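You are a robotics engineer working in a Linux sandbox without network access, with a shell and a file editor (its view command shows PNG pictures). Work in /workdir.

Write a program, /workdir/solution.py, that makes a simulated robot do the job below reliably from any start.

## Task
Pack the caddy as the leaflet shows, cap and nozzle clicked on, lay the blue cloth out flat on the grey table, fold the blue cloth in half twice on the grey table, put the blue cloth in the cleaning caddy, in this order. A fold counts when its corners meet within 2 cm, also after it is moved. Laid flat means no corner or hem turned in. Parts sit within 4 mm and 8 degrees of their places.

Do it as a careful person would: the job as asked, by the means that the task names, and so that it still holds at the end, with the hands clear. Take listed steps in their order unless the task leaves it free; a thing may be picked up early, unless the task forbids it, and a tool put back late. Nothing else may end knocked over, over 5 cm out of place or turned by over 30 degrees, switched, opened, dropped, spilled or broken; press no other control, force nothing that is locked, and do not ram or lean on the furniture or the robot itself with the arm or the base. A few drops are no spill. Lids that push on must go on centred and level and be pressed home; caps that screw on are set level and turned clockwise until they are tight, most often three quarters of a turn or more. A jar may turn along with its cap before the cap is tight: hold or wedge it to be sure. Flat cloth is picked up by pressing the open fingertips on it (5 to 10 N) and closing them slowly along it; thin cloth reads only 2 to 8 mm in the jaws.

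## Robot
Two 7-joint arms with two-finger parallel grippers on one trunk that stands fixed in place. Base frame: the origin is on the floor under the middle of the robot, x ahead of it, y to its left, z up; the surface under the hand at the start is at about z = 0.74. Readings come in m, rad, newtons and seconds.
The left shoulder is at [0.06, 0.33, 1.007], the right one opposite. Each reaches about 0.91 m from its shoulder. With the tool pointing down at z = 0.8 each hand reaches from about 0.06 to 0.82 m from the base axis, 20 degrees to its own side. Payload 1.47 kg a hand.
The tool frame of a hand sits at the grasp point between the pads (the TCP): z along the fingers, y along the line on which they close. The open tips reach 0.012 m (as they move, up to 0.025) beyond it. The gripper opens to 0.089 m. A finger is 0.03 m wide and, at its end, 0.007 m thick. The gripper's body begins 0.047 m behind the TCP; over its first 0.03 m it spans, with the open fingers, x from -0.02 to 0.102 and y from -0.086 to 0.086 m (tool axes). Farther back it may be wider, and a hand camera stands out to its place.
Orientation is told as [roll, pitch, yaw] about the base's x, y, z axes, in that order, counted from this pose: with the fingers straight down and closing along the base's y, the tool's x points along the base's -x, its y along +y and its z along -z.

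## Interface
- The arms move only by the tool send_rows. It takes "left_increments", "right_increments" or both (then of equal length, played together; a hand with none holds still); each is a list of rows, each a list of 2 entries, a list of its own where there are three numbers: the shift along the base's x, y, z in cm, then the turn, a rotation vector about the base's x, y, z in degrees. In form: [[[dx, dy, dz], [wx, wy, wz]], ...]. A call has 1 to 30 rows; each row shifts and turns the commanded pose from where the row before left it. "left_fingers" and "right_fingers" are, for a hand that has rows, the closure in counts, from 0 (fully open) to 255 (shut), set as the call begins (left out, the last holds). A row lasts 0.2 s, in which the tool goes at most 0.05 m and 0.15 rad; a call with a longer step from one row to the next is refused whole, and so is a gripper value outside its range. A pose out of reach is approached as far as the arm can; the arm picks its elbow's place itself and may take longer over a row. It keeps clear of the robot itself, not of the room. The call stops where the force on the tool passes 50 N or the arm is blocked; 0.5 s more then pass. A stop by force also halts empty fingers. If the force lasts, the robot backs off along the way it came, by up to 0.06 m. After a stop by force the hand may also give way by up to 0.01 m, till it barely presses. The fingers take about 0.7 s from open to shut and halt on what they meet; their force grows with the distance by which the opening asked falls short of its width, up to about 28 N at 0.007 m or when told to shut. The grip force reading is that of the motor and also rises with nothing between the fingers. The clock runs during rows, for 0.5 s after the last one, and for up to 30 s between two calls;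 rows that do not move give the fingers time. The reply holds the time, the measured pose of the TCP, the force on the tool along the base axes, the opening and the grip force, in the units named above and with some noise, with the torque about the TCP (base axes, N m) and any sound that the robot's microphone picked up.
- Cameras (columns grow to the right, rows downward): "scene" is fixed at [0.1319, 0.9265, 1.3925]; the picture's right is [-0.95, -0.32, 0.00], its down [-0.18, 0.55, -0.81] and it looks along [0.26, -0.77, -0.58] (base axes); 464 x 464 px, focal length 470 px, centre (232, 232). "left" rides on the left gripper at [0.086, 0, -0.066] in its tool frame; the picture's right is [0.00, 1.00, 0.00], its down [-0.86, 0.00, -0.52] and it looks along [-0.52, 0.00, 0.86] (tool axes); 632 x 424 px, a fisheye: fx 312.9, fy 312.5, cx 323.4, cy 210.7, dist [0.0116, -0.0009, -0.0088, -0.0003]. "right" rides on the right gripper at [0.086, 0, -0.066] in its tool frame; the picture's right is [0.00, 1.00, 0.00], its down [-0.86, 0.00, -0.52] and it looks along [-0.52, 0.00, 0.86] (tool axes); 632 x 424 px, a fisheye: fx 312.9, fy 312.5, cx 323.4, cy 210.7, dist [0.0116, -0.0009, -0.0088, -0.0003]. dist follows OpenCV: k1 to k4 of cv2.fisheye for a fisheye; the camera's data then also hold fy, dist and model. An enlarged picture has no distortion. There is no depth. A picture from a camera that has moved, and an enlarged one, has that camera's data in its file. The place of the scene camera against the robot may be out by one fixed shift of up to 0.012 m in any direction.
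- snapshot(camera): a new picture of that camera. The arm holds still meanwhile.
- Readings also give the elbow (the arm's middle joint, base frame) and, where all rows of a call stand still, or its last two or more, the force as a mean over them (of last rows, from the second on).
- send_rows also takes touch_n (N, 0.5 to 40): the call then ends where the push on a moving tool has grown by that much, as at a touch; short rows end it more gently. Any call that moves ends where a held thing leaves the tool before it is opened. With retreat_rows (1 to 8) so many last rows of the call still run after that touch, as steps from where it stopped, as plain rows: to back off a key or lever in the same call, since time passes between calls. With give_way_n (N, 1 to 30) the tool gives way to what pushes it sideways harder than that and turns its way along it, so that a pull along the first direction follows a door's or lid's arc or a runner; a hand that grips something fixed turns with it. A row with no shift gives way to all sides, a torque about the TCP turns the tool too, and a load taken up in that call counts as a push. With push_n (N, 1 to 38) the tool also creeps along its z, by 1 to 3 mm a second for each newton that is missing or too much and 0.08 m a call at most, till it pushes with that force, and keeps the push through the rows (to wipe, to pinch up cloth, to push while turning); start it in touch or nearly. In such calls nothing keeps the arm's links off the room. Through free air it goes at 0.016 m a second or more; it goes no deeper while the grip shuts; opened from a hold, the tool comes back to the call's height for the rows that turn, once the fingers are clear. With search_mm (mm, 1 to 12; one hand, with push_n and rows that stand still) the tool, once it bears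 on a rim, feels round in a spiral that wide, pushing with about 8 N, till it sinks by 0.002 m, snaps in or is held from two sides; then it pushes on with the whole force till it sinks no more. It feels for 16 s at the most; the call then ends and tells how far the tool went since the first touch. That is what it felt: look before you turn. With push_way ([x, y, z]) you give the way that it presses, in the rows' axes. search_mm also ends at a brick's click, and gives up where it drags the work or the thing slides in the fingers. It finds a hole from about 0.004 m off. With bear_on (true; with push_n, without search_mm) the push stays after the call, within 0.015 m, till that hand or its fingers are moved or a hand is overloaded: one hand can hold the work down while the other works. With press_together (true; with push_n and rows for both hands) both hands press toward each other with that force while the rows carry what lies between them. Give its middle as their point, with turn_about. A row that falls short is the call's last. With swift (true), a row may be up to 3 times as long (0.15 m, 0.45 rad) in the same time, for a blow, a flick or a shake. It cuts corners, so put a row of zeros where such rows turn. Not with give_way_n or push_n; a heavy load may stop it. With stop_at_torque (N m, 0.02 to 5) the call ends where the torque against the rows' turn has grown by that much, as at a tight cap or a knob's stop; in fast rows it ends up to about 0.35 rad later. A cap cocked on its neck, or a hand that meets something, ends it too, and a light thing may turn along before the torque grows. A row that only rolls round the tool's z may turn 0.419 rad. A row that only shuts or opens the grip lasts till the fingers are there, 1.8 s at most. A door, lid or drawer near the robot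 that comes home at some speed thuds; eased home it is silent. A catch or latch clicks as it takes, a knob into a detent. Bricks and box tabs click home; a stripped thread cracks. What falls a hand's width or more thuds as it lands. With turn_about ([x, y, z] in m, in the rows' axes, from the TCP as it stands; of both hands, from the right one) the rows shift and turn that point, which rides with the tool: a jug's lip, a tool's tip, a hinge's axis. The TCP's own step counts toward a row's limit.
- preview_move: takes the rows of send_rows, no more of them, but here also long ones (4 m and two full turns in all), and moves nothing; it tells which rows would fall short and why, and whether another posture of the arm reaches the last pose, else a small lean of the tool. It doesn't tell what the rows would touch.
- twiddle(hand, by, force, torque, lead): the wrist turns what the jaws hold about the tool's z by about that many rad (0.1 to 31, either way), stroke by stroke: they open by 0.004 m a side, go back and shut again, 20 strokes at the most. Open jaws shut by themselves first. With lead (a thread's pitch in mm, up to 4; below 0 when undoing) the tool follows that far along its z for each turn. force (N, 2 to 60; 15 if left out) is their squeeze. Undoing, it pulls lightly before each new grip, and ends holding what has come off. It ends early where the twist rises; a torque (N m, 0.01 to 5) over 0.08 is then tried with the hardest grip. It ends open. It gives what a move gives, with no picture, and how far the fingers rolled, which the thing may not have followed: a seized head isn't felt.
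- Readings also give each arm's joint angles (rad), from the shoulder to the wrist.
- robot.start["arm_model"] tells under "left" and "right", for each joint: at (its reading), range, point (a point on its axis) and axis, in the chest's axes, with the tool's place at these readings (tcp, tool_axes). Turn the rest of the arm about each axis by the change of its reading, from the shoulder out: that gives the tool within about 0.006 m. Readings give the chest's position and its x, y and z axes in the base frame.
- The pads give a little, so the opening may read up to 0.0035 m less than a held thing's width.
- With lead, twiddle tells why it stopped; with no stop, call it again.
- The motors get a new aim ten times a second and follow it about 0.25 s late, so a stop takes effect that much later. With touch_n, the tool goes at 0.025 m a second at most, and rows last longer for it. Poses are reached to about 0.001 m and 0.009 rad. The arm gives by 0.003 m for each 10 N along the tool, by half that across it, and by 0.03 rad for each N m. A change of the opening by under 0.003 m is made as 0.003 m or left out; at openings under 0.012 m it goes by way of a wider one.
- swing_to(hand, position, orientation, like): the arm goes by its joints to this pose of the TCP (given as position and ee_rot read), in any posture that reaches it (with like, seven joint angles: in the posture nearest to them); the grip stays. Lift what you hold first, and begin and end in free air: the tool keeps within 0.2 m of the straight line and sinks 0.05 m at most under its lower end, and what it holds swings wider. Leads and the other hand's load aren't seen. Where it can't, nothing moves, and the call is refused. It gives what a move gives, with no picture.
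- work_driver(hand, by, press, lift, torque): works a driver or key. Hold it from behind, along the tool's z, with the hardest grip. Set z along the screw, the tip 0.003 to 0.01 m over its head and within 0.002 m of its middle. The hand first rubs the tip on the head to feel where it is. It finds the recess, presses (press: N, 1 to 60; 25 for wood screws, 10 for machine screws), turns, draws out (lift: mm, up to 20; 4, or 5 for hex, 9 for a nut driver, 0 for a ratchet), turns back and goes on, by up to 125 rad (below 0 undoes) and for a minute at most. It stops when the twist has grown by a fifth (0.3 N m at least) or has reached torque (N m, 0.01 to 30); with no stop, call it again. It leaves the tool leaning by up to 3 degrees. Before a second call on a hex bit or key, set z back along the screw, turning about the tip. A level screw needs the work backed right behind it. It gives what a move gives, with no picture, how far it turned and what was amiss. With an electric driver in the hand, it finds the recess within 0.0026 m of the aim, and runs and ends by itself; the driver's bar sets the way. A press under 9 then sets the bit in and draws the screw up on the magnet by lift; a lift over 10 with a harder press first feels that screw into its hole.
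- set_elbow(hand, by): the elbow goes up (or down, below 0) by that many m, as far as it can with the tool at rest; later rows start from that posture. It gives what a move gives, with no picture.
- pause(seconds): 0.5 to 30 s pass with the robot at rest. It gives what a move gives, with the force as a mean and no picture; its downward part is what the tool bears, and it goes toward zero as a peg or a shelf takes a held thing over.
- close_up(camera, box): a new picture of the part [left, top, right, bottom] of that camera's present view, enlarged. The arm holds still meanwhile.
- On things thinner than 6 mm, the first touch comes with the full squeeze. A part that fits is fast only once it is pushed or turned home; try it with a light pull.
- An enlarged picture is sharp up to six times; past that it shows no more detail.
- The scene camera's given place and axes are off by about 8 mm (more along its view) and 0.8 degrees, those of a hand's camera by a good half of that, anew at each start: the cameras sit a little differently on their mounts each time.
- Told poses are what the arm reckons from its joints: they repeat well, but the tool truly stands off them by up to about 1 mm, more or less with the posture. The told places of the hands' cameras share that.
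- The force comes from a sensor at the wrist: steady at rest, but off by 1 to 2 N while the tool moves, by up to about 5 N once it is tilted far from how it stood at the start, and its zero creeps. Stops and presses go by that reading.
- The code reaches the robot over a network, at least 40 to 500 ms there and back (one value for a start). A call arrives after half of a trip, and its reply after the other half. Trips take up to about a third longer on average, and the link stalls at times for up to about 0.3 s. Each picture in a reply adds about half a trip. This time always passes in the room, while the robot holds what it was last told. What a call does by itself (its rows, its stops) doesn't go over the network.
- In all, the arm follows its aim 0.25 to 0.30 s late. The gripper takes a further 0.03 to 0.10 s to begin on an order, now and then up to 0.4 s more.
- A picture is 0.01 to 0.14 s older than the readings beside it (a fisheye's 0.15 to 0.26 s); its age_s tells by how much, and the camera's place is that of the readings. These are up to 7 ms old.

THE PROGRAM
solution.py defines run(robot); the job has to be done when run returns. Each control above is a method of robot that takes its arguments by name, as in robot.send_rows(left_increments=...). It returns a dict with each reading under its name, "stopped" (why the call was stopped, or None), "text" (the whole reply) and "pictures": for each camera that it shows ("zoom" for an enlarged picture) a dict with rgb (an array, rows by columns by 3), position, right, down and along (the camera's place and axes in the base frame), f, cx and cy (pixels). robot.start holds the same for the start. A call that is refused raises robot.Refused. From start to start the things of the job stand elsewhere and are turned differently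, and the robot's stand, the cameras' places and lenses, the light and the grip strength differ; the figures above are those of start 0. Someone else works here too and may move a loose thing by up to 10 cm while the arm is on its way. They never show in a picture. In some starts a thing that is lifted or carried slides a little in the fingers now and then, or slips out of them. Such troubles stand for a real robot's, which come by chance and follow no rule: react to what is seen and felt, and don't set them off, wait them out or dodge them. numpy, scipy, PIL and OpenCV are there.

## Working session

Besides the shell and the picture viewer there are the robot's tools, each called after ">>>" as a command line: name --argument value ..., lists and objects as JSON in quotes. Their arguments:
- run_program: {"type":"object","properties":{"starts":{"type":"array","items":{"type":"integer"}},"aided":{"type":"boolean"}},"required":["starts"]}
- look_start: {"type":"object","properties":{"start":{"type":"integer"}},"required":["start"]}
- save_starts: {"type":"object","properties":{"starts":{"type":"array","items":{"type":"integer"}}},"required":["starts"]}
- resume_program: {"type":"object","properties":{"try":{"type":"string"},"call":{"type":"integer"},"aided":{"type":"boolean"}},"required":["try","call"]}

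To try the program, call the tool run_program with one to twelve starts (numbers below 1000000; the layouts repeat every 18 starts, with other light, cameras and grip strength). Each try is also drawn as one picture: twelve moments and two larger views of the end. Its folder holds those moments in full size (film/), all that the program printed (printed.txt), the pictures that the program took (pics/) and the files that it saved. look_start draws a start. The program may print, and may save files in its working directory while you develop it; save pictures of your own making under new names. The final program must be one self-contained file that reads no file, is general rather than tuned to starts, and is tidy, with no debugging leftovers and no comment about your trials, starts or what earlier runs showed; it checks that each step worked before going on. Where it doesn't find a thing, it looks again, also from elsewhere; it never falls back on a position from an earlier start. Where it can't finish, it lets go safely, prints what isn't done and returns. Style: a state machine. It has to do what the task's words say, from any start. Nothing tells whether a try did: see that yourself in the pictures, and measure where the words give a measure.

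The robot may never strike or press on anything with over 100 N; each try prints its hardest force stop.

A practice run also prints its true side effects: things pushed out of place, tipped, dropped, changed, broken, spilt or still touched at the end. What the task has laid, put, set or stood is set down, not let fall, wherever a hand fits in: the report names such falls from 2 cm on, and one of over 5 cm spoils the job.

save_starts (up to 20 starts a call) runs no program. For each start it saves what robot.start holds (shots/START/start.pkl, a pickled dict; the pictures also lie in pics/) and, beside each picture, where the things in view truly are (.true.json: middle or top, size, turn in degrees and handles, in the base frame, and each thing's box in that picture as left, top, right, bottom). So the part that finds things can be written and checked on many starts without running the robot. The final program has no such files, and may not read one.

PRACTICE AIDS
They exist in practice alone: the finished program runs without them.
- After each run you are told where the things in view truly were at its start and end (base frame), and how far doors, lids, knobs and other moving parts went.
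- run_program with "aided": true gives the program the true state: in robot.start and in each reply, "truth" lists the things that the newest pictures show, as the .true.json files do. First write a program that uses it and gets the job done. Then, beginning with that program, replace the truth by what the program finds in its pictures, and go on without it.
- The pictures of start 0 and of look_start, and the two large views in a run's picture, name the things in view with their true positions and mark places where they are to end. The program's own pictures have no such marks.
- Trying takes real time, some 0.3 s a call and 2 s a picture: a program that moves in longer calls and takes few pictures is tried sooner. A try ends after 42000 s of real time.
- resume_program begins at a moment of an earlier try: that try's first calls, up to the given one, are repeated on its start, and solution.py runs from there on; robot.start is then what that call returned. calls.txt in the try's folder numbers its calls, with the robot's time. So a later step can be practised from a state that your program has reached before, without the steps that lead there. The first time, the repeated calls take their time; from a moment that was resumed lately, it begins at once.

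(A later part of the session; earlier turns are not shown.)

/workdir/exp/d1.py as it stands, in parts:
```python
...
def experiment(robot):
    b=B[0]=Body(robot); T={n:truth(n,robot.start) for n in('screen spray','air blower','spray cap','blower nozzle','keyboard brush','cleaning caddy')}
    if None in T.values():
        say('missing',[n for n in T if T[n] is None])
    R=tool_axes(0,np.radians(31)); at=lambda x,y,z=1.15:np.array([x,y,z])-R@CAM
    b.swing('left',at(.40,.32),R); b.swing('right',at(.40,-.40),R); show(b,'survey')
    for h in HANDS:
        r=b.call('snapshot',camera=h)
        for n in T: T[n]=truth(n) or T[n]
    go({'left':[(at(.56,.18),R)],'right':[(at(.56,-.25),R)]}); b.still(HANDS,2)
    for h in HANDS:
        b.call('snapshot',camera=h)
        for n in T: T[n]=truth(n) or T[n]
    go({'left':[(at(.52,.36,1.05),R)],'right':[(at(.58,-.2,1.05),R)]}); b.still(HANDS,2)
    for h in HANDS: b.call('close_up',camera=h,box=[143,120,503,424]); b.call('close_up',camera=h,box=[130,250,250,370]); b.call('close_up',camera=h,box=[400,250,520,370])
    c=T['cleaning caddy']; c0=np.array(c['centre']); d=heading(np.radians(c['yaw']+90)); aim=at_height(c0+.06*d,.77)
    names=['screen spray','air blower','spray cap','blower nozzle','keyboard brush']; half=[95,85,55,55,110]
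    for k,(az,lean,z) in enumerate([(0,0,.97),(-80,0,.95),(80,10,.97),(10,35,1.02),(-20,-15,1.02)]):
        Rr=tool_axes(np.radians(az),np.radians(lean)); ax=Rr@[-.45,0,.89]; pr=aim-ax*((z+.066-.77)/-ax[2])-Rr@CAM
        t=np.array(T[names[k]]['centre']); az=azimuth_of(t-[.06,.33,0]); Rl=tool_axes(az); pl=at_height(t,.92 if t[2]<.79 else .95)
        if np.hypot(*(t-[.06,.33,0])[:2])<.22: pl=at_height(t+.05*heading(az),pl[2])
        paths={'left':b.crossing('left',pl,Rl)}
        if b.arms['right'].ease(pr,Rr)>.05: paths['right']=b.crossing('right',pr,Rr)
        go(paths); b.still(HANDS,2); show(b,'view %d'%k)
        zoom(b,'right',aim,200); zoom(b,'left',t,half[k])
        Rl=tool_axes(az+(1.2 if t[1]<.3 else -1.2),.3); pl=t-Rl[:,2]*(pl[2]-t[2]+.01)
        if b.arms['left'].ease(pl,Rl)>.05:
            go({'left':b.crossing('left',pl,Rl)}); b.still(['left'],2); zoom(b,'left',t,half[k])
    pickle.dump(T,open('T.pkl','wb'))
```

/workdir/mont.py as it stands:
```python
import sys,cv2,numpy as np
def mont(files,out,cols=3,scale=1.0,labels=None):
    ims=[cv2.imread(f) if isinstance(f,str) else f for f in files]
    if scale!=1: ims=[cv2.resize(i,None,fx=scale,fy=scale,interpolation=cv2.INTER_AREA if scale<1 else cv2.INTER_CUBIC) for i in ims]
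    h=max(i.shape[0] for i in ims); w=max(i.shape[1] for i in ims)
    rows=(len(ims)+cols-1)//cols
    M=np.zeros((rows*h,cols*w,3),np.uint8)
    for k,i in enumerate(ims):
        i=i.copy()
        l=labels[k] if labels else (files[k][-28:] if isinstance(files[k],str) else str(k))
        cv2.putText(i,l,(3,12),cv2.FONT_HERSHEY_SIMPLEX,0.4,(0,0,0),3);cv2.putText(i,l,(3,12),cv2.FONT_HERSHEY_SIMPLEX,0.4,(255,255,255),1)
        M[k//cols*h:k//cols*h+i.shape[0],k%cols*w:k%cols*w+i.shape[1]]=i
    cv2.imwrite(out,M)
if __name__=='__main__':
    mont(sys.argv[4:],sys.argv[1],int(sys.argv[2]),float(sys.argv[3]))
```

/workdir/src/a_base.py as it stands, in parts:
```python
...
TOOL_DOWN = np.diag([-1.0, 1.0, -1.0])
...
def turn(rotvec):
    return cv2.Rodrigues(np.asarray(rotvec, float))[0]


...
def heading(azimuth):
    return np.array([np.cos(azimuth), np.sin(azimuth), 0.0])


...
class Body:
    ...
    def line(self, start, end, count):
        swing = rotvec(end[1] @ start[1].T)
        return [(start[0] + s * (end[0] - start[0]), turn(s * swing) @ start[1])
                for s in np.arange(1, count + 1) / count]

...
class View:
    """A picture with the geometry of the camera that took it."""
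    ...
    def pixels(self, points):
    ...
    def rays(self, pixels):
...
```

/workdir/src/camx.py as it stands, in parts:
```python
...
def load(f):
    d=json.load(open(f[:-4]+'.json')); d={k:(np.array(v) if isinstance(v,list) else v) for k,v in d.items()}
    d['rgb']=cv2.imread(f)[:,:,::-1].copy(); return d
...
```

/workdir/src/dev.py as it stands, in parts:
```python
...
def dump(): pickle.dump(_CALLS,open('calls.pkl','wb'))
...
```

```bash
cd /workdir; ls runs | tail -13; cat runs/020_start2/log.txt; ls runs/020_start2/pics | grep png | tr '\n' ' '; grep -l -i "traceback\|STOP\|TEXT" runs/020_*/log.txt
```

```text
019_start9
020_start1
020_start10
020_start11
020_start12
020_start14
020_start16
020_start2
020_start4
020_start5
020_start6
020_start8
020_start9
#2 t=7.4 real=23 survey | l [0.3598, 0.3201, 1.0485] F[0.1, -0.2, 0.0] gap 0.0888 gf 0 | r [0.3596, -0.4, 1.049] F[0.2, 0.1, -0.2] gap 0.0888 gf 0
#18 t=20.5 real=85 view 0 | l [0.4485, 0.2755, 0.9497] F[0.0, -0.1, -0.2] gap 0.0888 gf 0 | r [0.4984, -0.4221, 0.9698] F[0.0, 0.1, -0.1] gap 0.0888 gf 0
#25 t=29.7 real=118 view 1 | l [0.515, 0.4292, 0.9195] F[0.2, -0.1, -0.2] gap 0.0888 gf 0 | r [0.4575, -0.4589, 0.9501] F[0.2, -0.1, -0.1] gap 0.0888 gf 0
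#32 t=40.4 real=155 view 2 | l [0.252, 0.1641, 0.9191] F[-0.1, 0.2, 0.1] gap 0.0888 gf 0 | r [0.4512, -0.4153, 0.9558] F[-0.3, -0.1, 0.1] gap 0.0888 gf 0
#39 t=49.7 real=189 view 3 | l [0.3352, 0.3227, 0.9201] F[0.2, -0.1, -0.4] gap 0.0888 gf 0 | r [0.374, -0.4358, 0.9821] F[0.2, 0.1, 0.1] gap 0.0888 gf 0
#46 t=59.1 real=221 view 4 | l [0.3937, 0.294, 0.9503] F[0.0, 0.1, -0.3] gap 0.0888 gf 0 | r [0.6219, -0.4847, 1.0445] F[0.0, 0.0, 0.2] gap 0.0888 gf 0
000_left.png 000_right.png 000_scene.png 004_left.png 005_right.png 008_left.png 010_right.png 013_zoom.png 014_zoom.png 015_zoom.png 016_zoom.png 017_zoom.png 018_zoom.png 022_zoom.png 023_zoom.png 027_zoom.png 030_zoom.png 031_zoom.png 035_zoom.png 039_zoom.png 040_zoom.png 044_zoom.png 047_zoom.png 048_zoom.png 052_zoom.png 056_zoom.png 057_zoom.png 061_zoom.png runs/020_start5/log.txt
```

```bash
cd /workdir; grep -i "STOP\|TEXT" runs/020_start5/log.txt | cut -c1-300; d=runs/020_start4/pics; ls $d | grep png | tr '\n' ' '; python3 mont.py v/a.png 4 0.62 $(ls $d/*.png | tail -n +4 | head -12)
```

```text
   #42 send_rows TEXT left hand out of reach, approached as far as the arm can: row 10 (row 10: the arm would meet the robot's body; short by 0.004 m and 0.052 rad)
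000_left.png 000_right.png 000_scene.png 004_left.png 005_right.png 008_left.png 009_right.png 013_zoom.png 014_zoom.png 015_zoom.png 016_zoom.png 017_zoom.png 018_zoom.png 022_zoom.png 023_zoom.png 027_zoom.png 031_zoom.png 032_zoom.png 036_zoom.png 040_zoom.png 041_zoom.png 045_zoom.png 049_zoom.png 050_zoom.png 054_zoom.png 058_zoom.png 059_zoom.png 063_zoom.png 
```

View /workdir/v/a.png

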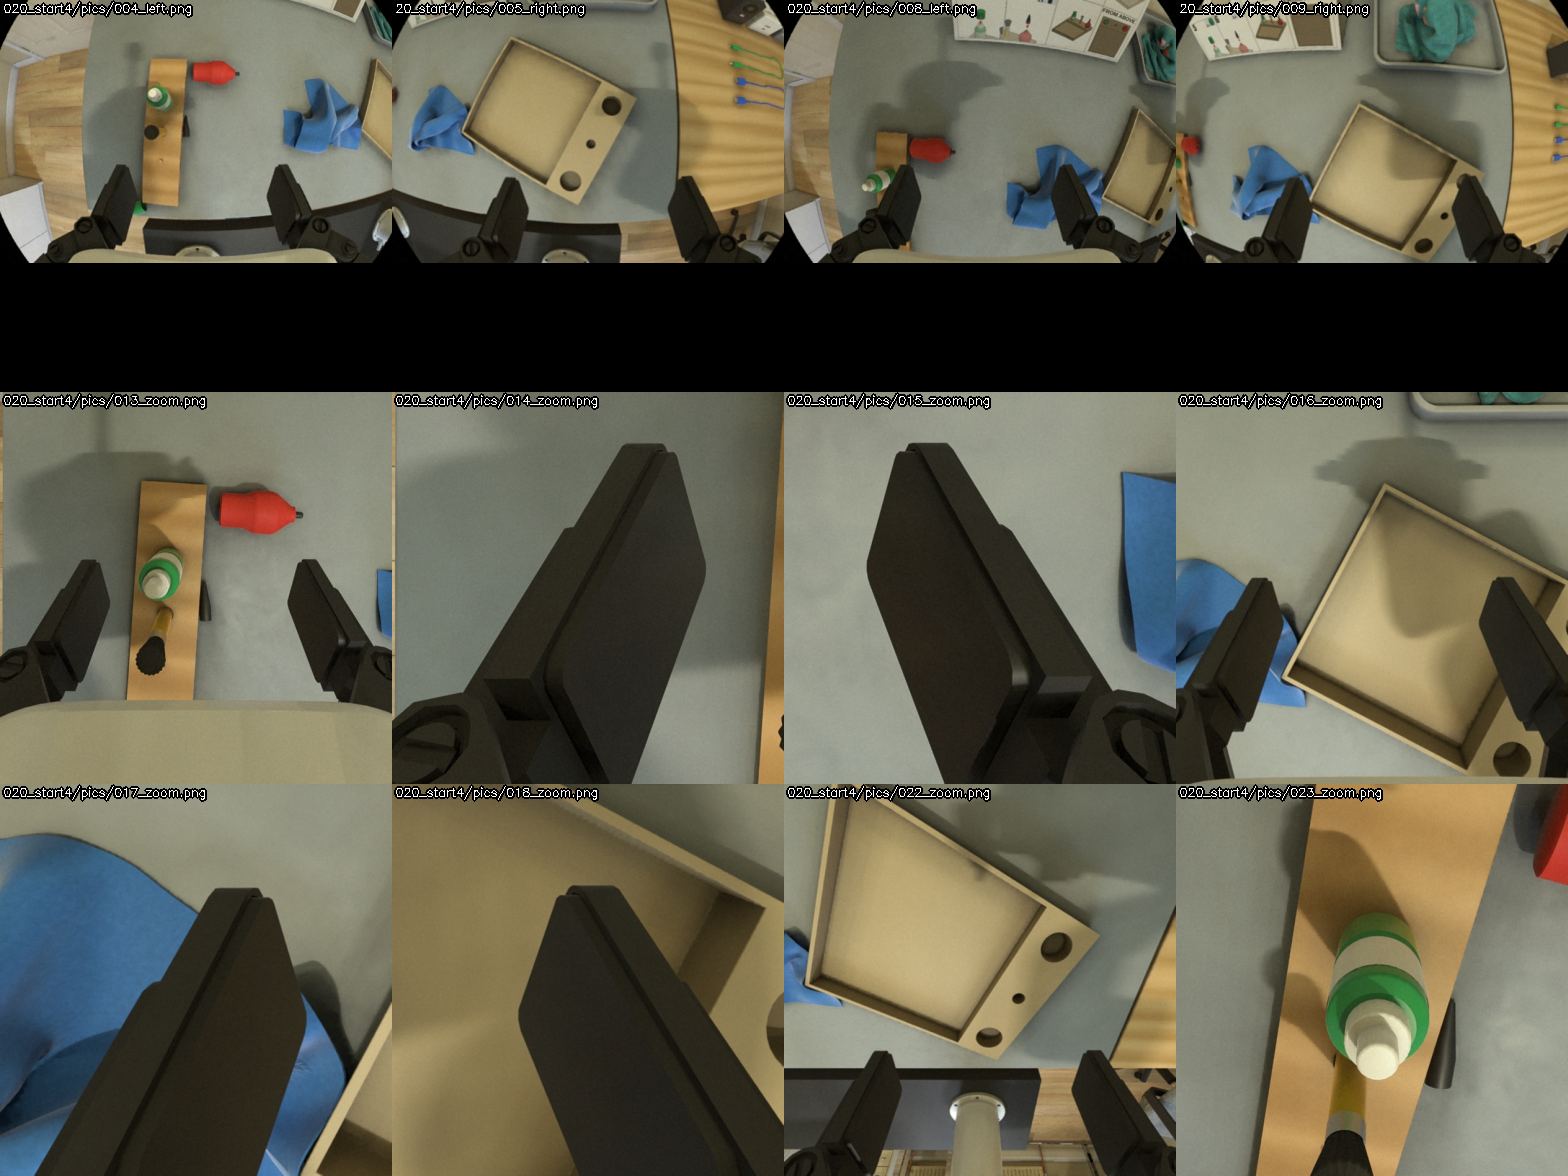

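```bash
cd /workdir; mkdir -p t; cat > t/ld.py <<'E'
import sys,glob,json,pickle,os,time
exec(open('/workdir/src/a_base.py').read())
np.set_printoptions(precision=4,suppress=True,linewidth=200)
def shots(run):
    calls=[c for c in pickle.load(open(f'/workdir/runs/{run}/calls.pkl','rb')) if c[1] in('snapshot','close_up')]
    files=[f for f in sorted(glob.glob(f'/workdir/runs/{run}/pics/*.png'),key=lambda f:int(os.path.basename(f).split('_')[0])) if not os.path.basename(f).startswith('000_')]
    out=[]
    for c,f in zip(calls,files):
        d=json.load(open(f[:-4]+'.json')); d['rgb']=cv2.imread(f)[:,:,::-1].copy(); h=c[2]['camera']; r=c[3]
        pose=None if h=='scene' else (np.array(r[h+'_position']),Rotation.from_euler('xyz',r[h+'_ee_rot']).as_matrix()@TOOL_DOWN)
        out.append(dict(pic=d,hand=h,pose=pose,file=f,reading=r,n=c[0],args=c[2]))
    return out
def sample(img,px):
    px=np.asarray(px,np.float32); sh=px.shape[:-1]; p=px.reshape(-1,sh[-1],2)
    return cv2.remap(img,p[...,0],p[...,1],cv2.INTER_LINEAR,borderMode=cv2.BORDER_REPLICATE).reshape(sh+img.shape[2:])
CAM=np.array([.0864,0,-.066])
def corrected(s,m):
    v=View(s['pic']); R=s['pose'][1]; v.origin=v.origin+R@m[:3]; v.axes=v.axes@turn(R@m[3:6]).T
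    if len(m)>6: v.focal=v.focal*(1+m[6])
    return v
E
cat > t/cal1.py <<'E'
exec(open('/workdir/t/ld.py').read())
def model(g):
    # g: W/2, L/2, tray half w, tray near, tray far, 3x(u,v,r)
    P=[];N=[]
    def seg(a,b,n,k):
        for s in np.linspace(.06,.94,k): P.append(np.array(a)+s*(np.array(b)-np.array(a))); N.append(n)
    w,l,tw,t0,t1=g[:5]
    seg((-w,l),(w,l),(0,1),20); seg((-w,-l),(w,-l),(0,-1),20); seg((w,-l),(w,l),(1,0),24); seg((-w,-l),(-w,l),(-1,0),24)
    seg((-tw,t1),(tw,t1),(0,-1),20); seg((-tw,t0),(tw,t0),(0,1),20); seg((tw,t0),(tw,t1),(-1,0),18); seg((-tw,t0),(-tw,t1),(1,0),18)
    for u,v,r in g[5:].reshape(3,3):
        for a in np.arange(24)*np.pi/12: n=heading(a)[:2]; P.append([u,v]+r*n); N.append(-n)
    return np.array(P),np.array(N,float)
def world(P,c):
    return np.c_[P@turn([0,0,c[2]])[:2,:2].T+c[:2],np.full(len(P),c[3])]
def edges(v,img,P,Q,reach):
    p=v.pixels(P); n=v.pixels(Q)-p; n/=np.linalg.norm(n,axis=1,keepdims=True); t=np.arange(-reach-1,reach+1.1,.5)
    c=sample(img,p[:,None]+t[None,:,None]*n[:,None]); g=-(c[:,2:]-c[:,:-2])@[.7,.5,-.2]; t=t[1:-1]
    k=np.clip(g.argmax(1),1,len(t)-2); i=np.arange(len(p)); a,b,c_=g[i,k-1],g[i,k],g[i,k+1]
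    off=t[k]+.5*np.clip((a-c_)/np.minimum(2*(a-2*b+c_),-1e-6),-1,1)
    e=p+off[:,None]*n; ok=(b>6)&(abs(off)<reach-.5)&(p>5).all(1)&(p<626).all(1)&(sample(img,(p-2*n)[None])[0,:,0]>70)
    return e,n,ok
G0=np.array([.123,.155,.118,-.150,.078, -.085,.117,.0195,0,.117,.009,.085,.117,.022])
out={}
for st in (1,2,4,5,6,8,9,10,11,12,14,16):
    S=shots(f'020_start{st}'); T=pickle.load(open(f'/workdir/runs/020_start{st}/T.pkl','rb'))['cleaning caddy']
    V=[s for s in S[10:] if s['hand']=='right']
    imgs=[cv2.GaussianBlur(np.float32(s['pic']['rgb']),(0,0),.7) for s in V]
    c0=np.array([*T['centre'][:2],np.radians(T['yaw']),.77]); x=np.r_[np.zeros(7),c0[:3],.77,G0]
    for it,reach in enumerate((18,14,9,5,4,3,3)):
        P,N=model(x[11:]); E=[edges(corrected(s,x[:7]),im,world(P,x[7:11]),world(P+.001*N,x[7:11]),reach) for s,im in zip(V,imgs)]
        free=it>3
        def res(x):
            W=world(model(x[11:])[0],x[7:11]); r=[]
            for s,(e,n,ok) in zip(V,E): r.append(((corrected(s,x[:7]).pixels(W)-e)*n).sum(1)[ok])
            return np.r_[np.concatenate(r),(x[11:]-G0)*np.r_[[3e5,3e5],[3e2]*12]*(1 if free else 300),x[6]*(30 if len(sys.argv)>1 and free else 1e5),(x[10]-.77)*(10 if free else 1e4)]
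        f=least_squares(res,x,loss='cauchy',f_scale=max(.4,reach/8),x_scale=.001,max_nfev=12); x=f.x
    print(st,len(V),'t',np.round(1000*x[:3],1),'r',np.round(np.degrees(x[3:6]),2),'f %.4f'%x[6],'c',np.round(1000*(x[7:9]-c0[:2]),1),'z %.4f'%x[10],'res %.2f'%np.median(abs(f.fun)),np.round(1000*x[13:],1))
    out[st]=x
pickle.dump(out,open('/workdir/t/cal1.pkl','wb'))
E
python3 t/cal1.py free; python3 t/cal1.py
```

```text
Traceback (most recent call last):
  File "/workdir/t/cal1.py", line 25, in <module>
    S=shots(f'020_start{st}'); T=pickle.load(open(f'/workdir/runs/020_start{st}/T.pkl','rb'))['cleaning caddy']
  File "<string>", line 10, in shots
KeyError: 'left_position'
Traceback (most recent call last):
  File "/workdir/t/cal1.py", line 25, in <module>
    S=shots(f'020_start{st}'); T=pickle.load(open(f'/workdir/runs/020_start{st}/T.pkl','rb'))['cleaning caddy']
  File "<string>", line 10, in shots
KeyError: 'left_position'
```

```bash
cd /workdir; python3 - <<'E'
import pickle
c=pickle.load(open('runs/020_start1/calls.pkl','rb'))
for x in c[:14]: print(x[0],x[1],[k for k in x[3] if 'left' not in k and 'right' not in k], 'left_position' in x[3])
print(c[2][3]['text']); print(c[10][3]['text'][:900])
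E
cat runs/020_start1/pics/013_zoom.json
```

```text
1 swing_to ['stopped', 'text', 'time_s', 'chest position', 'chest axes', 'truth'] True
2 swing_to ['stopped', 'text', 'time_s', 'chest position', 'chest axes', 'truth'] True
3 snapshot ['stopped', 'text', 'taken', 'truth'] False
4 snapshot ['stopped', 'text', 'taken', 'truth'] False
5 send_rows ['stopped', 'text', 'time_s', 'chest position', 'chest axes', 'truth'] True
6 send_rows ['stopped', 'text', 'time_s', 'chest position', 'chest axes', 'truth'] True
7 snapshot ['stopped', 'text', 'taken', 'truth'] False
8 snapshot ['stopped', 'text', 'taken', 'truth'] False
9 send_rows ['stopped', 'text', 'time_s', 'chest position', 'chest axes', 'truth'] True
10 send_rows ['stopped', 'text', 'time_s', 'chest position', 'chest axes', 'truth'] True
11 close_up ['stopped', 'text', '1.27 times; it has an f, cx and cy of its own', 'truth'] False
12 close_up ['stopped', 'text', '3.67 times; it has an f, cx and cy of its own', 'truth'] False
13 close_up ['stopped', 'text', '3.63 times; it has an f, cx and cy of its own', 'truth'] False
14 close_up ['stopped', 'text', '1.27 times; it has an f, cx and cy of its own', 'truth'] False
taken
1.27 times; it has an f, cx and cy of its owncat: runs/020_start1/pics/013_zoom.json: No such file or directory
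```

```bash
cd /workdir; python3 - <<'E'
import re
s=open('t/ld.py').read()
s=s.replace("""    calls=[c for c in pickle.load(open(f'/workdir/runs/{run}/calls.pkl','rb')) if c[1] in('snapshot','close_up')]
""","""    calls=[]; last=None
    for c in pickle.load(open(f'/workdir/runs/{run}/calls.pkl','rb')):
        if 'left_position' in c[3]: last=c[3]
        if c[1] in('snapshot','close_up'): calls.append((c[0],c[1],c[2],{**(last or {}),**c[3]}))
""")
open('t/ld.py','w').write(s)
exec(s)
for st in(1,2):
  for x in shots(f'020_start{st}')[:14]:
    p,R=x['pose']; print(st,x['hand'],R.T@(x['pic']['position']-p),R.T@x['pic']['along'],x['pic']['f'],x['pic']['cx'],x['pic']['cy'],x['pic'].get('age_s'))
E
python3 t/cal1.py free; python3 t/cal1.py
```

```text
1 left [ 0.0867  0.0002 -0.0666] [-0.5191  0.0004  0.8547] 312.9 323.4 210.7 0.251
1 right [ 0.0888 -0.0003 -0.0646] [-0.5183  0.0013  0.8552] 312.9 323.4 210.7 0.182
1 left [ 0.0866  0.0002 -0.0662] [-0.5189 -0.0005  0.8548] 312.9 323.4 210.7 0.253
1 right [ 0.0885 -0.0002 -0.0638] [-0.5183  0.0006  0.8552] 312.9 323.4 210.7 0.187
1 left [ 0.0865  0.0001 -0.0665] [-0.5179  0.0004  0.8555] 398.0 316.8 195.3 0.245
1 left [ 0.0865  0.0001 -0.0665] [-0.5179  0.0003  0.8555] 1148.2 907.3 -132.2 0.247
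1 left [ 0.0866  0.0001 -0.0666] [-0.5178  0.0003  0.8555] 1134.4 -285.0 -129.1 0.229
1 right [ 0.0884 -0.0003 -0.0639] [-0.5185  0.0009  0.8551] 398.0 316.8 195.3 0.187
1 right [ 0.0884 -0.0003 -0.0639] [-0.5185  0.0009  0.8551] 1148.2 907.3 -132.2 0.195
1 right [ 0.0884 -0.0003 -0.0639] [-0.5185  0.0009  0.8551] 1134.4 -285.0 -129.1 0.163
1 right [ 0.0889 -0.0003 -0.0638] [-0.5177  0.0001  0.8557] 345.6 319.0 339.8 0.172
1 left [ 0.0864  0.0001 -0.0667] [-0.5176  0.0004  0.8557] 928.8 317.3 509.6 0.228
1 left [ 0.0865  0.     -0.0665] [-0.5172  0.0015  0.8559] 922.8 313.6 525.9 0.22
1 right [ 0.0885 -0.0002 -0.064 ] [-0.517   0.0005  0.8559] 345.6 319.0 339.8 0.168
2 left [ 0.0865  0.0002 -0.0667] [-0.5179  0.0003  0.8554] 312.9 323.4 210.7 0.245
2 right [ 0.0861 -0.0002 -0.0651] [-0.5168  0.0009  0.8561] 312.9 323.4 210.7 0.221
2 left [ 0.0867  0.0003 -0.0666] [-0.5182  0.0005  0.8553] 312.9 323.4 210.7 0.227
2 right [ 0.0861  0.0001 -0.0653] [-0.5171 -0.0004  0.8559] 312.9 323.4 210.7 0.246
2 left [ 0.0868 -0.0001 -0.0666] [-0.5173  0.0006  0.8558] 398.0 316.8 195.3 0.222
2 left [ 0.0868 -0.0001 -0.0666] [-0.5173  0.0006  0.8558] 1148.2 907.3 -132.2 0.229
2 left [ 0.0869 -0.0001 -0.0667] [-0.5172  0.0006  0.8559] 1134.4 -285.0 -129.1 0.245
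2 right [ 0.0859 -0.0003 -0.065 ] [-0.5163  0.0012  0.8564] 398.0 316.8 195.3 0.222
2 right [ 0.0859 -0.0003 -0.065 ] [-0.5163  0.0012  0.8564] 1148.2 907.3 -132.2 0.218
2 right [ 0.0859 -0.0003 -0.065 ] [-0.5163  0.0012  0.8564] 1134.4 -285.0 -129.1 0.245
2 right [ 0.0866  0.0001 -0.0649] [-0.5166 -0.0003  0.8563] 345.7 316.8 339.7 0.251
2 left [ 0.0865  0.0002 -0.0664] [-0.5176 -0.001   0.8556] 941.2 313.5 469.7 0.237
2 left [ 0.0864 -0.0002 -0.0666] [-0.5166 -0.0015  0.8562] 933.7 310.2 493.1 0.243
2 right [ 0.0869 -0.     -0.0649] [-0.5175 -0.0009  0.8557] 345.7 316.8 339.7 0.241
1 5 t [-6.3 -2.2 -5.9] r [-0.08  0.6  -0.36] f -0.0000 c [-0.3  0.3] z 0.7683 res 0.10 [ 118.1 -150.2   78.   -85.1  118.    19.4   -0.   118.     9.1   85.   118.    21.4]
2 5 t [ 1.3 -1.4 -8.6] r [-0.24  0.2   0.05] f -0.0015 c [ 0.4 -0.3] z 0.7689 res 0.10 [ 118.1 -150.2   78.1  -85.   117.9   19.4    0.1  118.     9.1   85.2  118.    21.4]
4 5 t [ 1.4 -3.9  5.1] r [-0.08  0.04  0.12] f 0.0014 c [-0.2  1.1] z 0.7692 res 0.13 [ 118.  -150.1   78.   -84.9  118.    19.3    0.1  118.     8.9   85.   118.    21.3]
5 5 t [ 3.2 -1.4  1.1] r [ 0.12 -0.07  0.25] f -0.0023 c [-0.2  0.1] z 0.7679 res 0.11 [ 117.9 -149.8   78.1  -85.   118.1   19.2    0.   118.     8.8   85.   117.9   21.2]
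6 5 t [ 3.2  3.5 -5.6] r [0.12 0.07 0.11] f 0.0037 c [ 0.5 -0.7] z 0.7683 res 0.10 [ 118.2 -150.3   78.1  -85.1  118.1   19.5   -0.1  118.1    9.2   85.   118.2   21.5]
8 5 t [ 0.3 -3.7  0.9] r [ 0.12 -0.35 -0.01] f 0.0017 c [0.3 1.4] z 0.7693 res 0.11 [ 118.2 -150.3   78.1  -85.   118.1   19.5    0.1  118.     9.1   85.1  118.    21.4]
9 5 t [4.5 2.2 2.6] r [-0.21 -0.    0.11] f 0.0006 c [ 0.3 -0.3] z 0.7692 res 0.10 [ 118.1 -150.1   78.   -85.   118.1   19.4    0.1  118.1    9.1   85.1  118.    21.4]
10 5 t [ 0.2 -6.1 -1.9] r [ 0.14 -0.24 -0.22] f -0.0020 c [-0.5 -1.6] z 0.7683 res 0.13 [ 118.1 -150.1   78.2  -84.9  118.1   19.4    0.   118.1    9.1   85.1  118.1   21.4]
11 5 t [-0.8  0.  -1.6] r [ 0.53  0.11 -0.28] f -0.0011 c [-1.  -0.2] z 0.7682 res 0.09 [ 118.1 -150.2   78.2  -85.   118.1   19.5    0.   118.1    9.1   85.   118.1   21.4]
12 5 t [ 4.4 -1.9  4.8] r [ 0.17 -0.06 -1.51] f 0.0022 c [-0.3 -0. ] z 0.7692 res 0.19 [ 118.2 -150.3   78.1  -85.1  118.2   19.5    0.   118.1    9.2   85.1  118.1   21.6]
14 5 t [ 4.   3.  -4.8] r [ 0.02  0.05 -0.22] f 0.0001 c [0.8 0.4] z 0.7685 res 0.13 [ 118.2 -150.2   78.2  -85.   118.2   19.5    0.1  118.2    9.2   85.1  118.1   21.5]
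16 5 t [-6.1  4.8 12.8] r [-0.14  0.04 -0.34] f 0.0016 c [ 0.2 -0.1] z 0.7687 res 0.12 [ 118.2 -150.1   78.1  -85.1  118.1   19.5   -0.   118.1    9.2   85.1  118.1   21.5]
1 5 t [-6.3 -2.2 -5.9] r [-0.08  0.59 -0.36] f -0.0000 c [-0.3  0.3] z 0.7683 res 0.09 [ 118.1 -150.2   78.   -85.1  118.    19.4   -0.   118.     9.1   85.   118.    21.4]
2 5 t [ 1.5 -1.3 -8.9] r [-0.23  0.2   0.07] f -0.0000 c [ 0.4 -0.2] z 0.7689 res 0.10 [ 118.1 -150.2   78.1  -85.   118.    19.4    0.1  118.     9.1   85.2  118.    21.4]
4 5 t [ 1.1 -3.9  5.6] r [-0.09  0.05  0.14] f 0.0000 c [-0.2  1.1] z 0.7689 res 0.13 [ 118.  -150.1   78.   -84.9  118.    19.3    0.1  118.     8.9   85.   118.    21.3]
5 5 t [ 3.7 -1.5  0.3] r [ 0.1  -0.1   0.23] f -0.0000 c [-0.2  0.1] z 0.7682 res 0.12 [ 117.9 -149.8   78.1  -84.9  118.    19.2   -0.   118.     8.8   85.   117.9   21.2]
6 5 t [ 2.5  3.3 -5. ] r [0.12 0.12 0.04] f 0.0000 c [ 0.5 -0.7] z 0.7686 res 0.11 [ 118.2 -150.3   78.1  -85.1  118.    19.5   -0.   118.1    9.2   85.1  118.1   21.5]
8 5 t [-0.  -3.8  1.2] r [ 0.12 -0.33 -0.04] f 0.0000 c [0.3 1.4] z 0.7694 res 0.11 [ 118.2 -150.3   78.1  -85.   118.1   19.5    0.1  118.     9.1   85.1  118.    21.4]
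9 5 t [4.4 2.2 2.7] r [-0.2   0.    0.12] f 0.0000 c [ 0.3 -0.3] z 0.7693 res 0.10 [ 118.1 -150.    78.   -85.   118.1   19.4    0.1  118.1    9.1   85.1  118.    21.5]
10 5 t [ 0.5 -6.2 -2.3] r [ 0.13 -0.25 -0.22] f -0.0000 c [-0.5 -1.6] z 0.7682 res 0.13 [ 118.1 -150.1   78.2  -84.9  118.1   19.4    0.   118.1    9.1   85.1  118.1   21.4]
11 5 t [-0.6 -0.  -1.7] r [ 0.52  0.09 -0.29] f -0.0000 c [-1.  -0.2] z 0.7681 res 0.09 [ 118.1 -150.2   78.2  -85.   118.2   19.5    0.   118.2    9.1   85.   118.1   21.4]
12 5 t [ 4.1 -1.7  5.1] r [ 0.19 -0.05 -1.46] f 0.0000 c [-0.4 -0. ] z 0.7693 res 0.19 [ 118.2 -150.2   78.1  -85.1  118.2   19.5    0.   118.1    9.2   85.1  118.1   21.6]
14 5 t [ 4.   3.  -4.7] r [ 0.02  0.05 -0.22] f 0.0000 c [0.8 0.4] z 0.7685 res 0.13 [ 118.2 -150.2   78.2  -85.   118.2   19.5    0.1  118.2    9.2   85.1  118.1   21.5]
16 5 t [-6.3  4.9 13.1] r [-0.13  0.04 -0.33] f 0.0000 c [ 0.1 -0.1] z 0.7687 res 0.12 [ 118.2 -150.1   78.1  -85.1  118.1   19.5   -0.   118.1    9.2   85.1  118.    21.5]
```

```bash
cd /workdir
cat > t/fin1.py <<'E'
exec(open('/workdir/t/ld.py').read())
cal=pickle.load(open('/workdir/t/cal1.pkl','rb'))
D=[]
for st,x in cal.items():
    S=shots(f'020_start{st}')
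    for s,sg in zip(S[8:10],(-1,1)):
        v=corrected(s,x[:6]); p,R=s['pose']; m=cv2.GaussianBlur(v.rgb.max(2),(0,0),1)<62
        n,lab,stt,_=cv2.connectedComponentsWithStats(np.uint8(m)); k=1+stt[1:,4].argmax()
        c=max(cv2.findContours(np.uint8(lab==k),cv2.RETR_EXTERNAL,cv2.CHAIN_APPROX_NONE)[0],key=len)[:,0].astype(float)
        c=c[(c>3).all(1)&(c<628).all(1)]
        o=R.T@(v.origin-p); r=v.rays(c)@R; D.append((st,sg,o*[1,sg,1],r*[1,sg,1]))
img=np.full((900,1500,3),255,np.uint8)
for i,(st,sg,o,r) in enumerate(D):
    col=(255,0,0) if sg>0 else (0,0,255)
    P=o+r*((.015-o[0])/r[:,:1]); 
    for q in P: cv2.circle(img,(int((q[1]-.035)*15000),int((.018-q[2])*15000)),0,col)
    P=o+r*((.04435-o[1])/r[:,1:2])
    for q in P: cv2.circle(img,(int(1150+q[0]*15000),int((.018-q[2])*15000)),0,col) if -.03<q[0]<.022 else 0
for k in range(-40,20,5): cv2.putText(img,str(k),(0,int((18-k)*15)),0,.5,(0,0,0)); cv2.line(img,(30,int((18-k)*15)),(1500,int((18-k)*15)),(220,220,220))
for k in range(40,75,5): cv2.putText(img,str(k),(int((k-35)*15),890),0,.5,(0,0,0)); cv2.line(img,(int((k-35)*15),0),(int((k-35)*15),870),(220,220,220))
for k in range(-20,25,5): cv2.putText(img,str(k),(1150+k*15,890),0,.5,(0,0,0)); cv2.line(img,(1150+k*15,0),(1150+k*15,870),(220,220,220))
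cv2.imwrite('v/a.png',img)
E
python3 t/fin1.py
```

```text
(no output)
```

View /workdir/v/a.png

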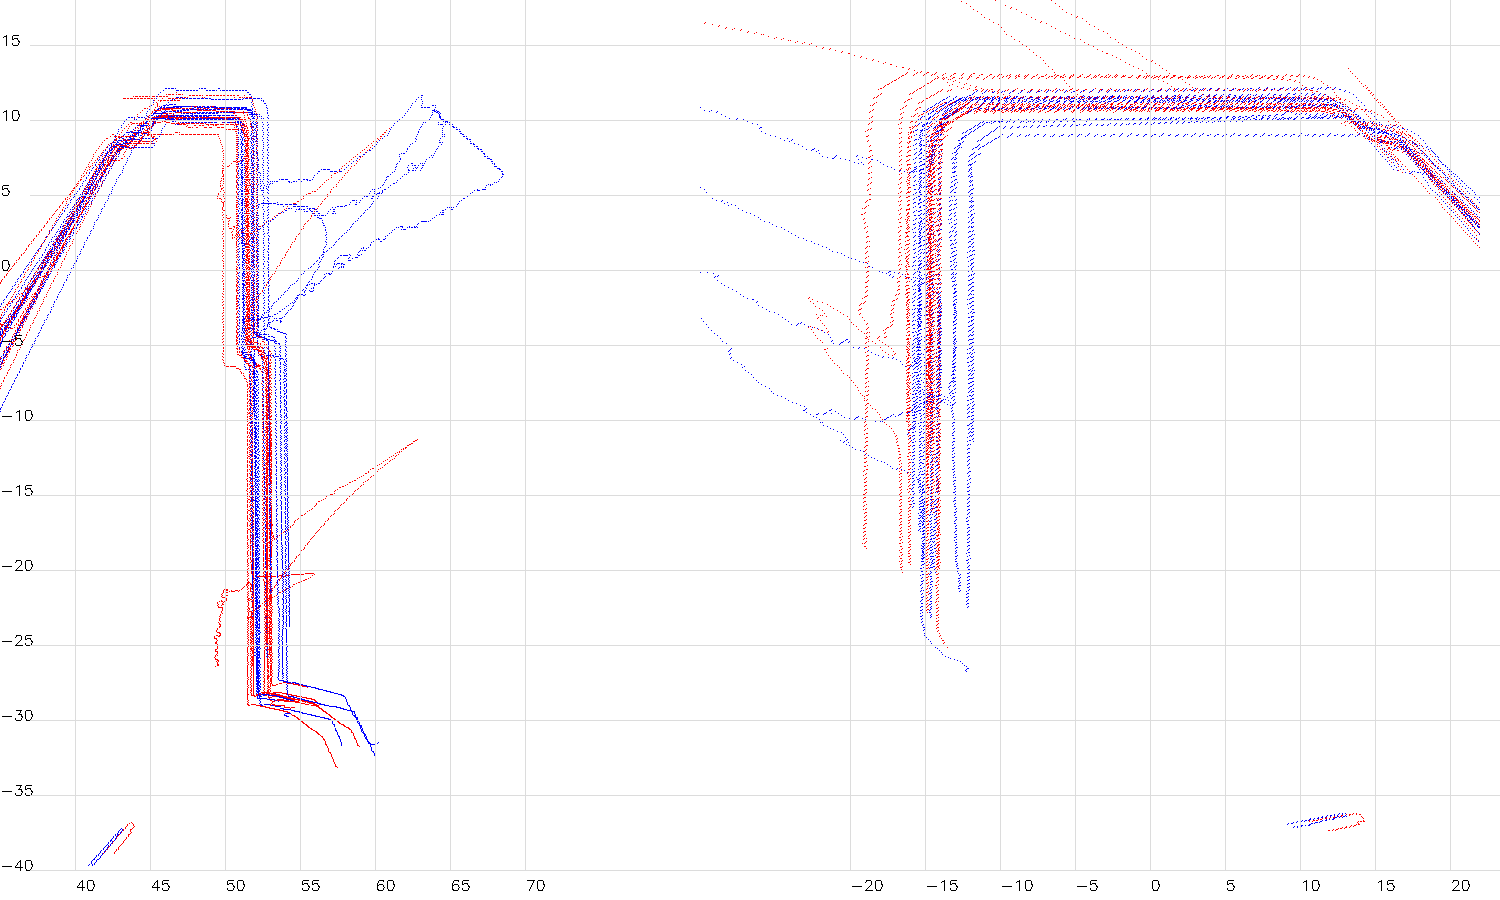

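```bash
cd /workdir; cat > t/fin2.py <<'E'
exec(open('/workdir/t/ld.py').read())
cal=pickle.load(open('/workdir/t/cal1.pkl','rb'))
def model(g):
    L=[((.015,g[0],-.003),(.015,g[0],.008),(0,1,0)),((.015,g[1],-.026),(.015,g[1],-.008),(0,1,0)),((.015,.047,g[2]),(.015,.0502,g[2]),(0,0,1)),
       ((-.011,.04435,g[3]),(.009,.04435,g[3]),(0,0,1)),((g[4],.04435,-.018),(g[4],.04435,.007),(-1,0,0))]
    P=np.concatenate([np.linspace(a,b,10) for a,b,n in L]); N=np.concatenate([[n]*10 for a,b,n in L])
    return np.r_[P,P*[1,-1,1]],np.r_[N,N*[1,-1,1]]
def edges(v,img,P,Q,reach,along):
    p=v.pixels(P); d=v.pixels(along)-p; n=np.c_[d[:,1],-d[:,0]]; n/=np.linalg.norm(n,axis=1,keepdims=True); n*=np.sign(((v.pixels(Q)-p)*n).sum(1))[:,None]
    t=np.arange(-reach-1,reach+1.1,.5); c=sample(img,p[:,None]+t[None,:,None]*n[:,None]); g=c[:,2:]-c[:,:-2]; t=t[1:-1]
    k=np.clip(g.argmax(1),1,len(t)-2); i=np.arange(len(p)); a,b,c_=g[i,k-1],g[i,k],g[i,k+1]
    off=t[k]+.5*np.clip((a-c_)/np.minimum(2*(a-2*b+c_),-1e-6),-1,1)
    return p+off[:,None]*n,n,(b>5)&(abs(off)<reach-.5)&(p>5).all(1)&(p<626).all(1)
g=np.array([.0515,.0525,.0105,.011,-.0147]); A=np.tile(np.repeat([[0,0,1],[0,0,1],[0,1,0],[1,0,0],[0,0,1]],10,0),(2,1))
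def fit(S,x,g,reaches):
    imgs=[cv2.GaussianBlur(np.minimum(np.float32(s['pic']['rgb'].max(2)),110),(0,0),.7) for s in S]; p,R=S[0]['pose']
    for reach in reaches:
        P,N=model(g); W=P@R.T+p
        E=[edges(corrected(s,x),im,W,W+.001*N@R.T,reach*s['pic']['f']/400,W+.001*A@R.T) for s,im in zip(S,imgs)]
        def res(x,g=g,E=E): return np.concatenate([((corrected(s,x).pixels(model(g)[0]@R.T+p)-e)*n).sum(1)[ok]*400/s['pic']['f'] for s,(e,n,ok) in zip(S,E)])
        f=least_squares(lambda x:np.r_[res(x),x[3:]*5],x,loss='cauchy',f_scale=max(.15,reach/8),x_scale=.001); x=f.x
    return x,res,np.median(abs(f.fun))
D={st:shots(f'020_start{st}') for st in cal}
for it in range(3):
    F={st:fit(D[st][8:10],cal[st][:6],g,(8,4,2,1.5)) for st in cal}; K=list(cal)
    def allres(z):
        X=z[5:].reshape(-1,6); return np.r_[np.concatenate([F[st][1](X[i],z[:5]) for i,st in enumerate(K)]),np.concatenate([(X[i]-cal[st][:6])*[200,200,200,60,60,60] for i,st in enumerate(K)])]
    z=least_squares(allres,np.r_[g,np.concatenate([F[st][0] for st in K])],loss='cauchy',f_scale=.2,x_scale=.001,max_nfev=8).x; g=z[:5]; print(1000*g)
for name,sl in(('two',slice(8,10)),('one',slice(7,8))):
  for st in cal:
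    x,_,r=fit(D[st][sl],cal[st][:6],g,(8,4,2,1.5)); d=x-cal[st][:6]; q=np.array([0,0,.13])-CAM
    print(name,st,'dt',np.round(1000*d[:3],1),'dr',np.round(np.degrees(d[3:]),2),'res %.2f'%r,'at 13cm',np.round(1000*(d[:3]+np.cross(d[3:],q)),1),'at tcp',np.round(1000*(d[:3]+np.cross(d[3:],-CAM)),1))
E
python3 t/fin2.py
```

```text
[ 51.6965  52.7611  11.184   11.7182 -14.9123]
[ 51.4852  52.5977  10.7805  11.6656 -15.2465]
[ 51.5515  52.659   10.7731  11.572  -15.1555]
two 1 dt [0.8 1.4 1.1] dr [ 0.47 -0.8   0.44] res 0.11 at 13cm [-1.9 -0.9 -0.1] at tcp [-0.1  0.2 -0.1]
two 2 dt [-0.2  1.1  0.3] dr [0.4  0.06 0.21] res 0.08 at 13cm [-0.  -0.6  0.4] at tcp [-0.1  0.3  0.4]
two 4 dt [0.5 2.5 0.8] dr [ 0.64 -0.38  0.79] res 0.21 at 13cm [-0.8 -0.9  0.3] at tcp [0.1 0.6 0.3]
two 5 dt [-0.1  0.9 -0.3] dr [0.25 0.31 0.19] res 0.08 at 13cm [ 1.  -0.2  0.2] at tcp [0.3 0.4 0.2]
two 6 dt [-0.7 -2.2 -0.3] dr [-0.34  0.34 -0.35] res 0.15 at 13cm [ 0.4 -0.5  0.3] at tcp [-0.3 -1.2  0.3]
two 8 dt [-0.4  0.6 -0.5] dr [0.19 0.51 0.11] res 0.08 at 13cm [ 1.3 -0.3  0.2] at tcp [0.2 0.2 0.2]
two 9 dt [-1.5 -0.9  0. ] dr [-0.32  0.54 -0.09] res 0.06 at 13cm [0.4 0.3 0.8] at tcp [-0.9 -0.4  0.8]
two 10 dt [0.9 2.6 0.3] dr [ 0.74 -0.16  1.42] res 0.32 at 13cm [ 0.4 -2.1  0. ] at tcp [ 0.7 -0.4  0. ]
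two 11 dt [ 0.9  0.2 -0. ] dr [ 0.09 -0.21  0.15] res 0.06 at 13cm [ 0.2 -0.3 -0.4] at tcp [ 0.7 -0.1 -0.4]
two 12 dt [-1.7  1.4  0.1] dr [0.05 0.61 1.07] res 0.05 at 13cm [ 0.4 -0.3  1.1] at tcp [-1.  -0.2  1.1]
two 14 dt [-1.5 -1.  -1.2] dr [-0.47  0.52 -0.2 ] res 0.11 at 13cm [ 0.3  0.9 -0.4] at tcp [-0.9 -0.2 -0.4]
two 16 dt [-0.7  0.7  0.4] dr [0.19 0.07 0.32] res 0.06 at 13cm [-0.5 -0.4  0.5] at tcp [-0.6 -0.   0.5]
one 1 dt [1.  1.7 1.3] dr [ 0.55 -0.93  0.56] res 0.18 at 13cm [-2.2 -1.  -0.1] at tcp [-0.   0.2 -0.1]
one 2 dt [-0.2  1.3  0.3] dr [0.43 0.1  0.25] res 0.17 at 13cm [ 0.1 -0.6  0.5] at tcp [-0.1  0.4  0.5]
one 4 dt [-0.6  1.4 -0.5] dr [0.26 0.61 0.44] res 0.09 at 13cm [ 1.5 -0.1  0.4] at tcp [0.1 0.5 0.4]
one 5 dt [0.4 0.4 0.3] dr [-0.06  0.    0.  ] res 0.09 at 13cm [0.4 0.6 0.3] at tcp [0.4 0.5 0.3]
one 6 dt [-0.3 -2.2  0.5] dr [-0.35 -0.11 -0.42] res 0.09 at 13cm [-0.7 -0.4  0.3] at tcp [-0.5 -1.2  0.3]
one 8 dt [-0.7  0.4 -0.9] dr [0.08 0.74 0.04] res 0.07 at 13cm [1.9 0.  0.3] at tcp [0.2 0.2 0.3]
one 9 dt [-1.2 -0.9  0.3] dr [-0.33  0.33 -0.07] res 0.09 at 13cm [-0.   0.4  0.8] at tcp [-0.8 -0.4  0.8]
one 10 dt [1.5 2.4 1.2] dr [ 0.64 -0.7   1.33] res 0.12 at 13cm [-0.9 -1.8  0.1] at tcp [ 0.7 -0.3  0.1]
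one 11 dt [1.  0.2 0. ] dr [ 0.05 -0.25  0.11] res 0.14 at 13cm [ 0.1 -0.1 -0.3] at tcp [ 0.7 -0.  -0.3]
one 12 dt [-1.7  1.3  0.2] dr [-0.03  0.59  1.01] res 0.08 at 13cm [ 0.3 -0.1  1. ] at tcp [-1.  -0.2  1. ]
one 14 dt [-1.3 -1.2 -0.9] dr [-0.56  0.34 -0.32] res 0.10 at 13cm [-0.2  1.2 -0.4] at tcp [-0.9 -0.1 -0.4]
one 16 dt [-0.9  0.  -0.1] dr [-0.03  0.39  0.08] res 0.08 at 13cm [0.5 0.  0.5] at tcp [-0.4 -0.   0.5]
```

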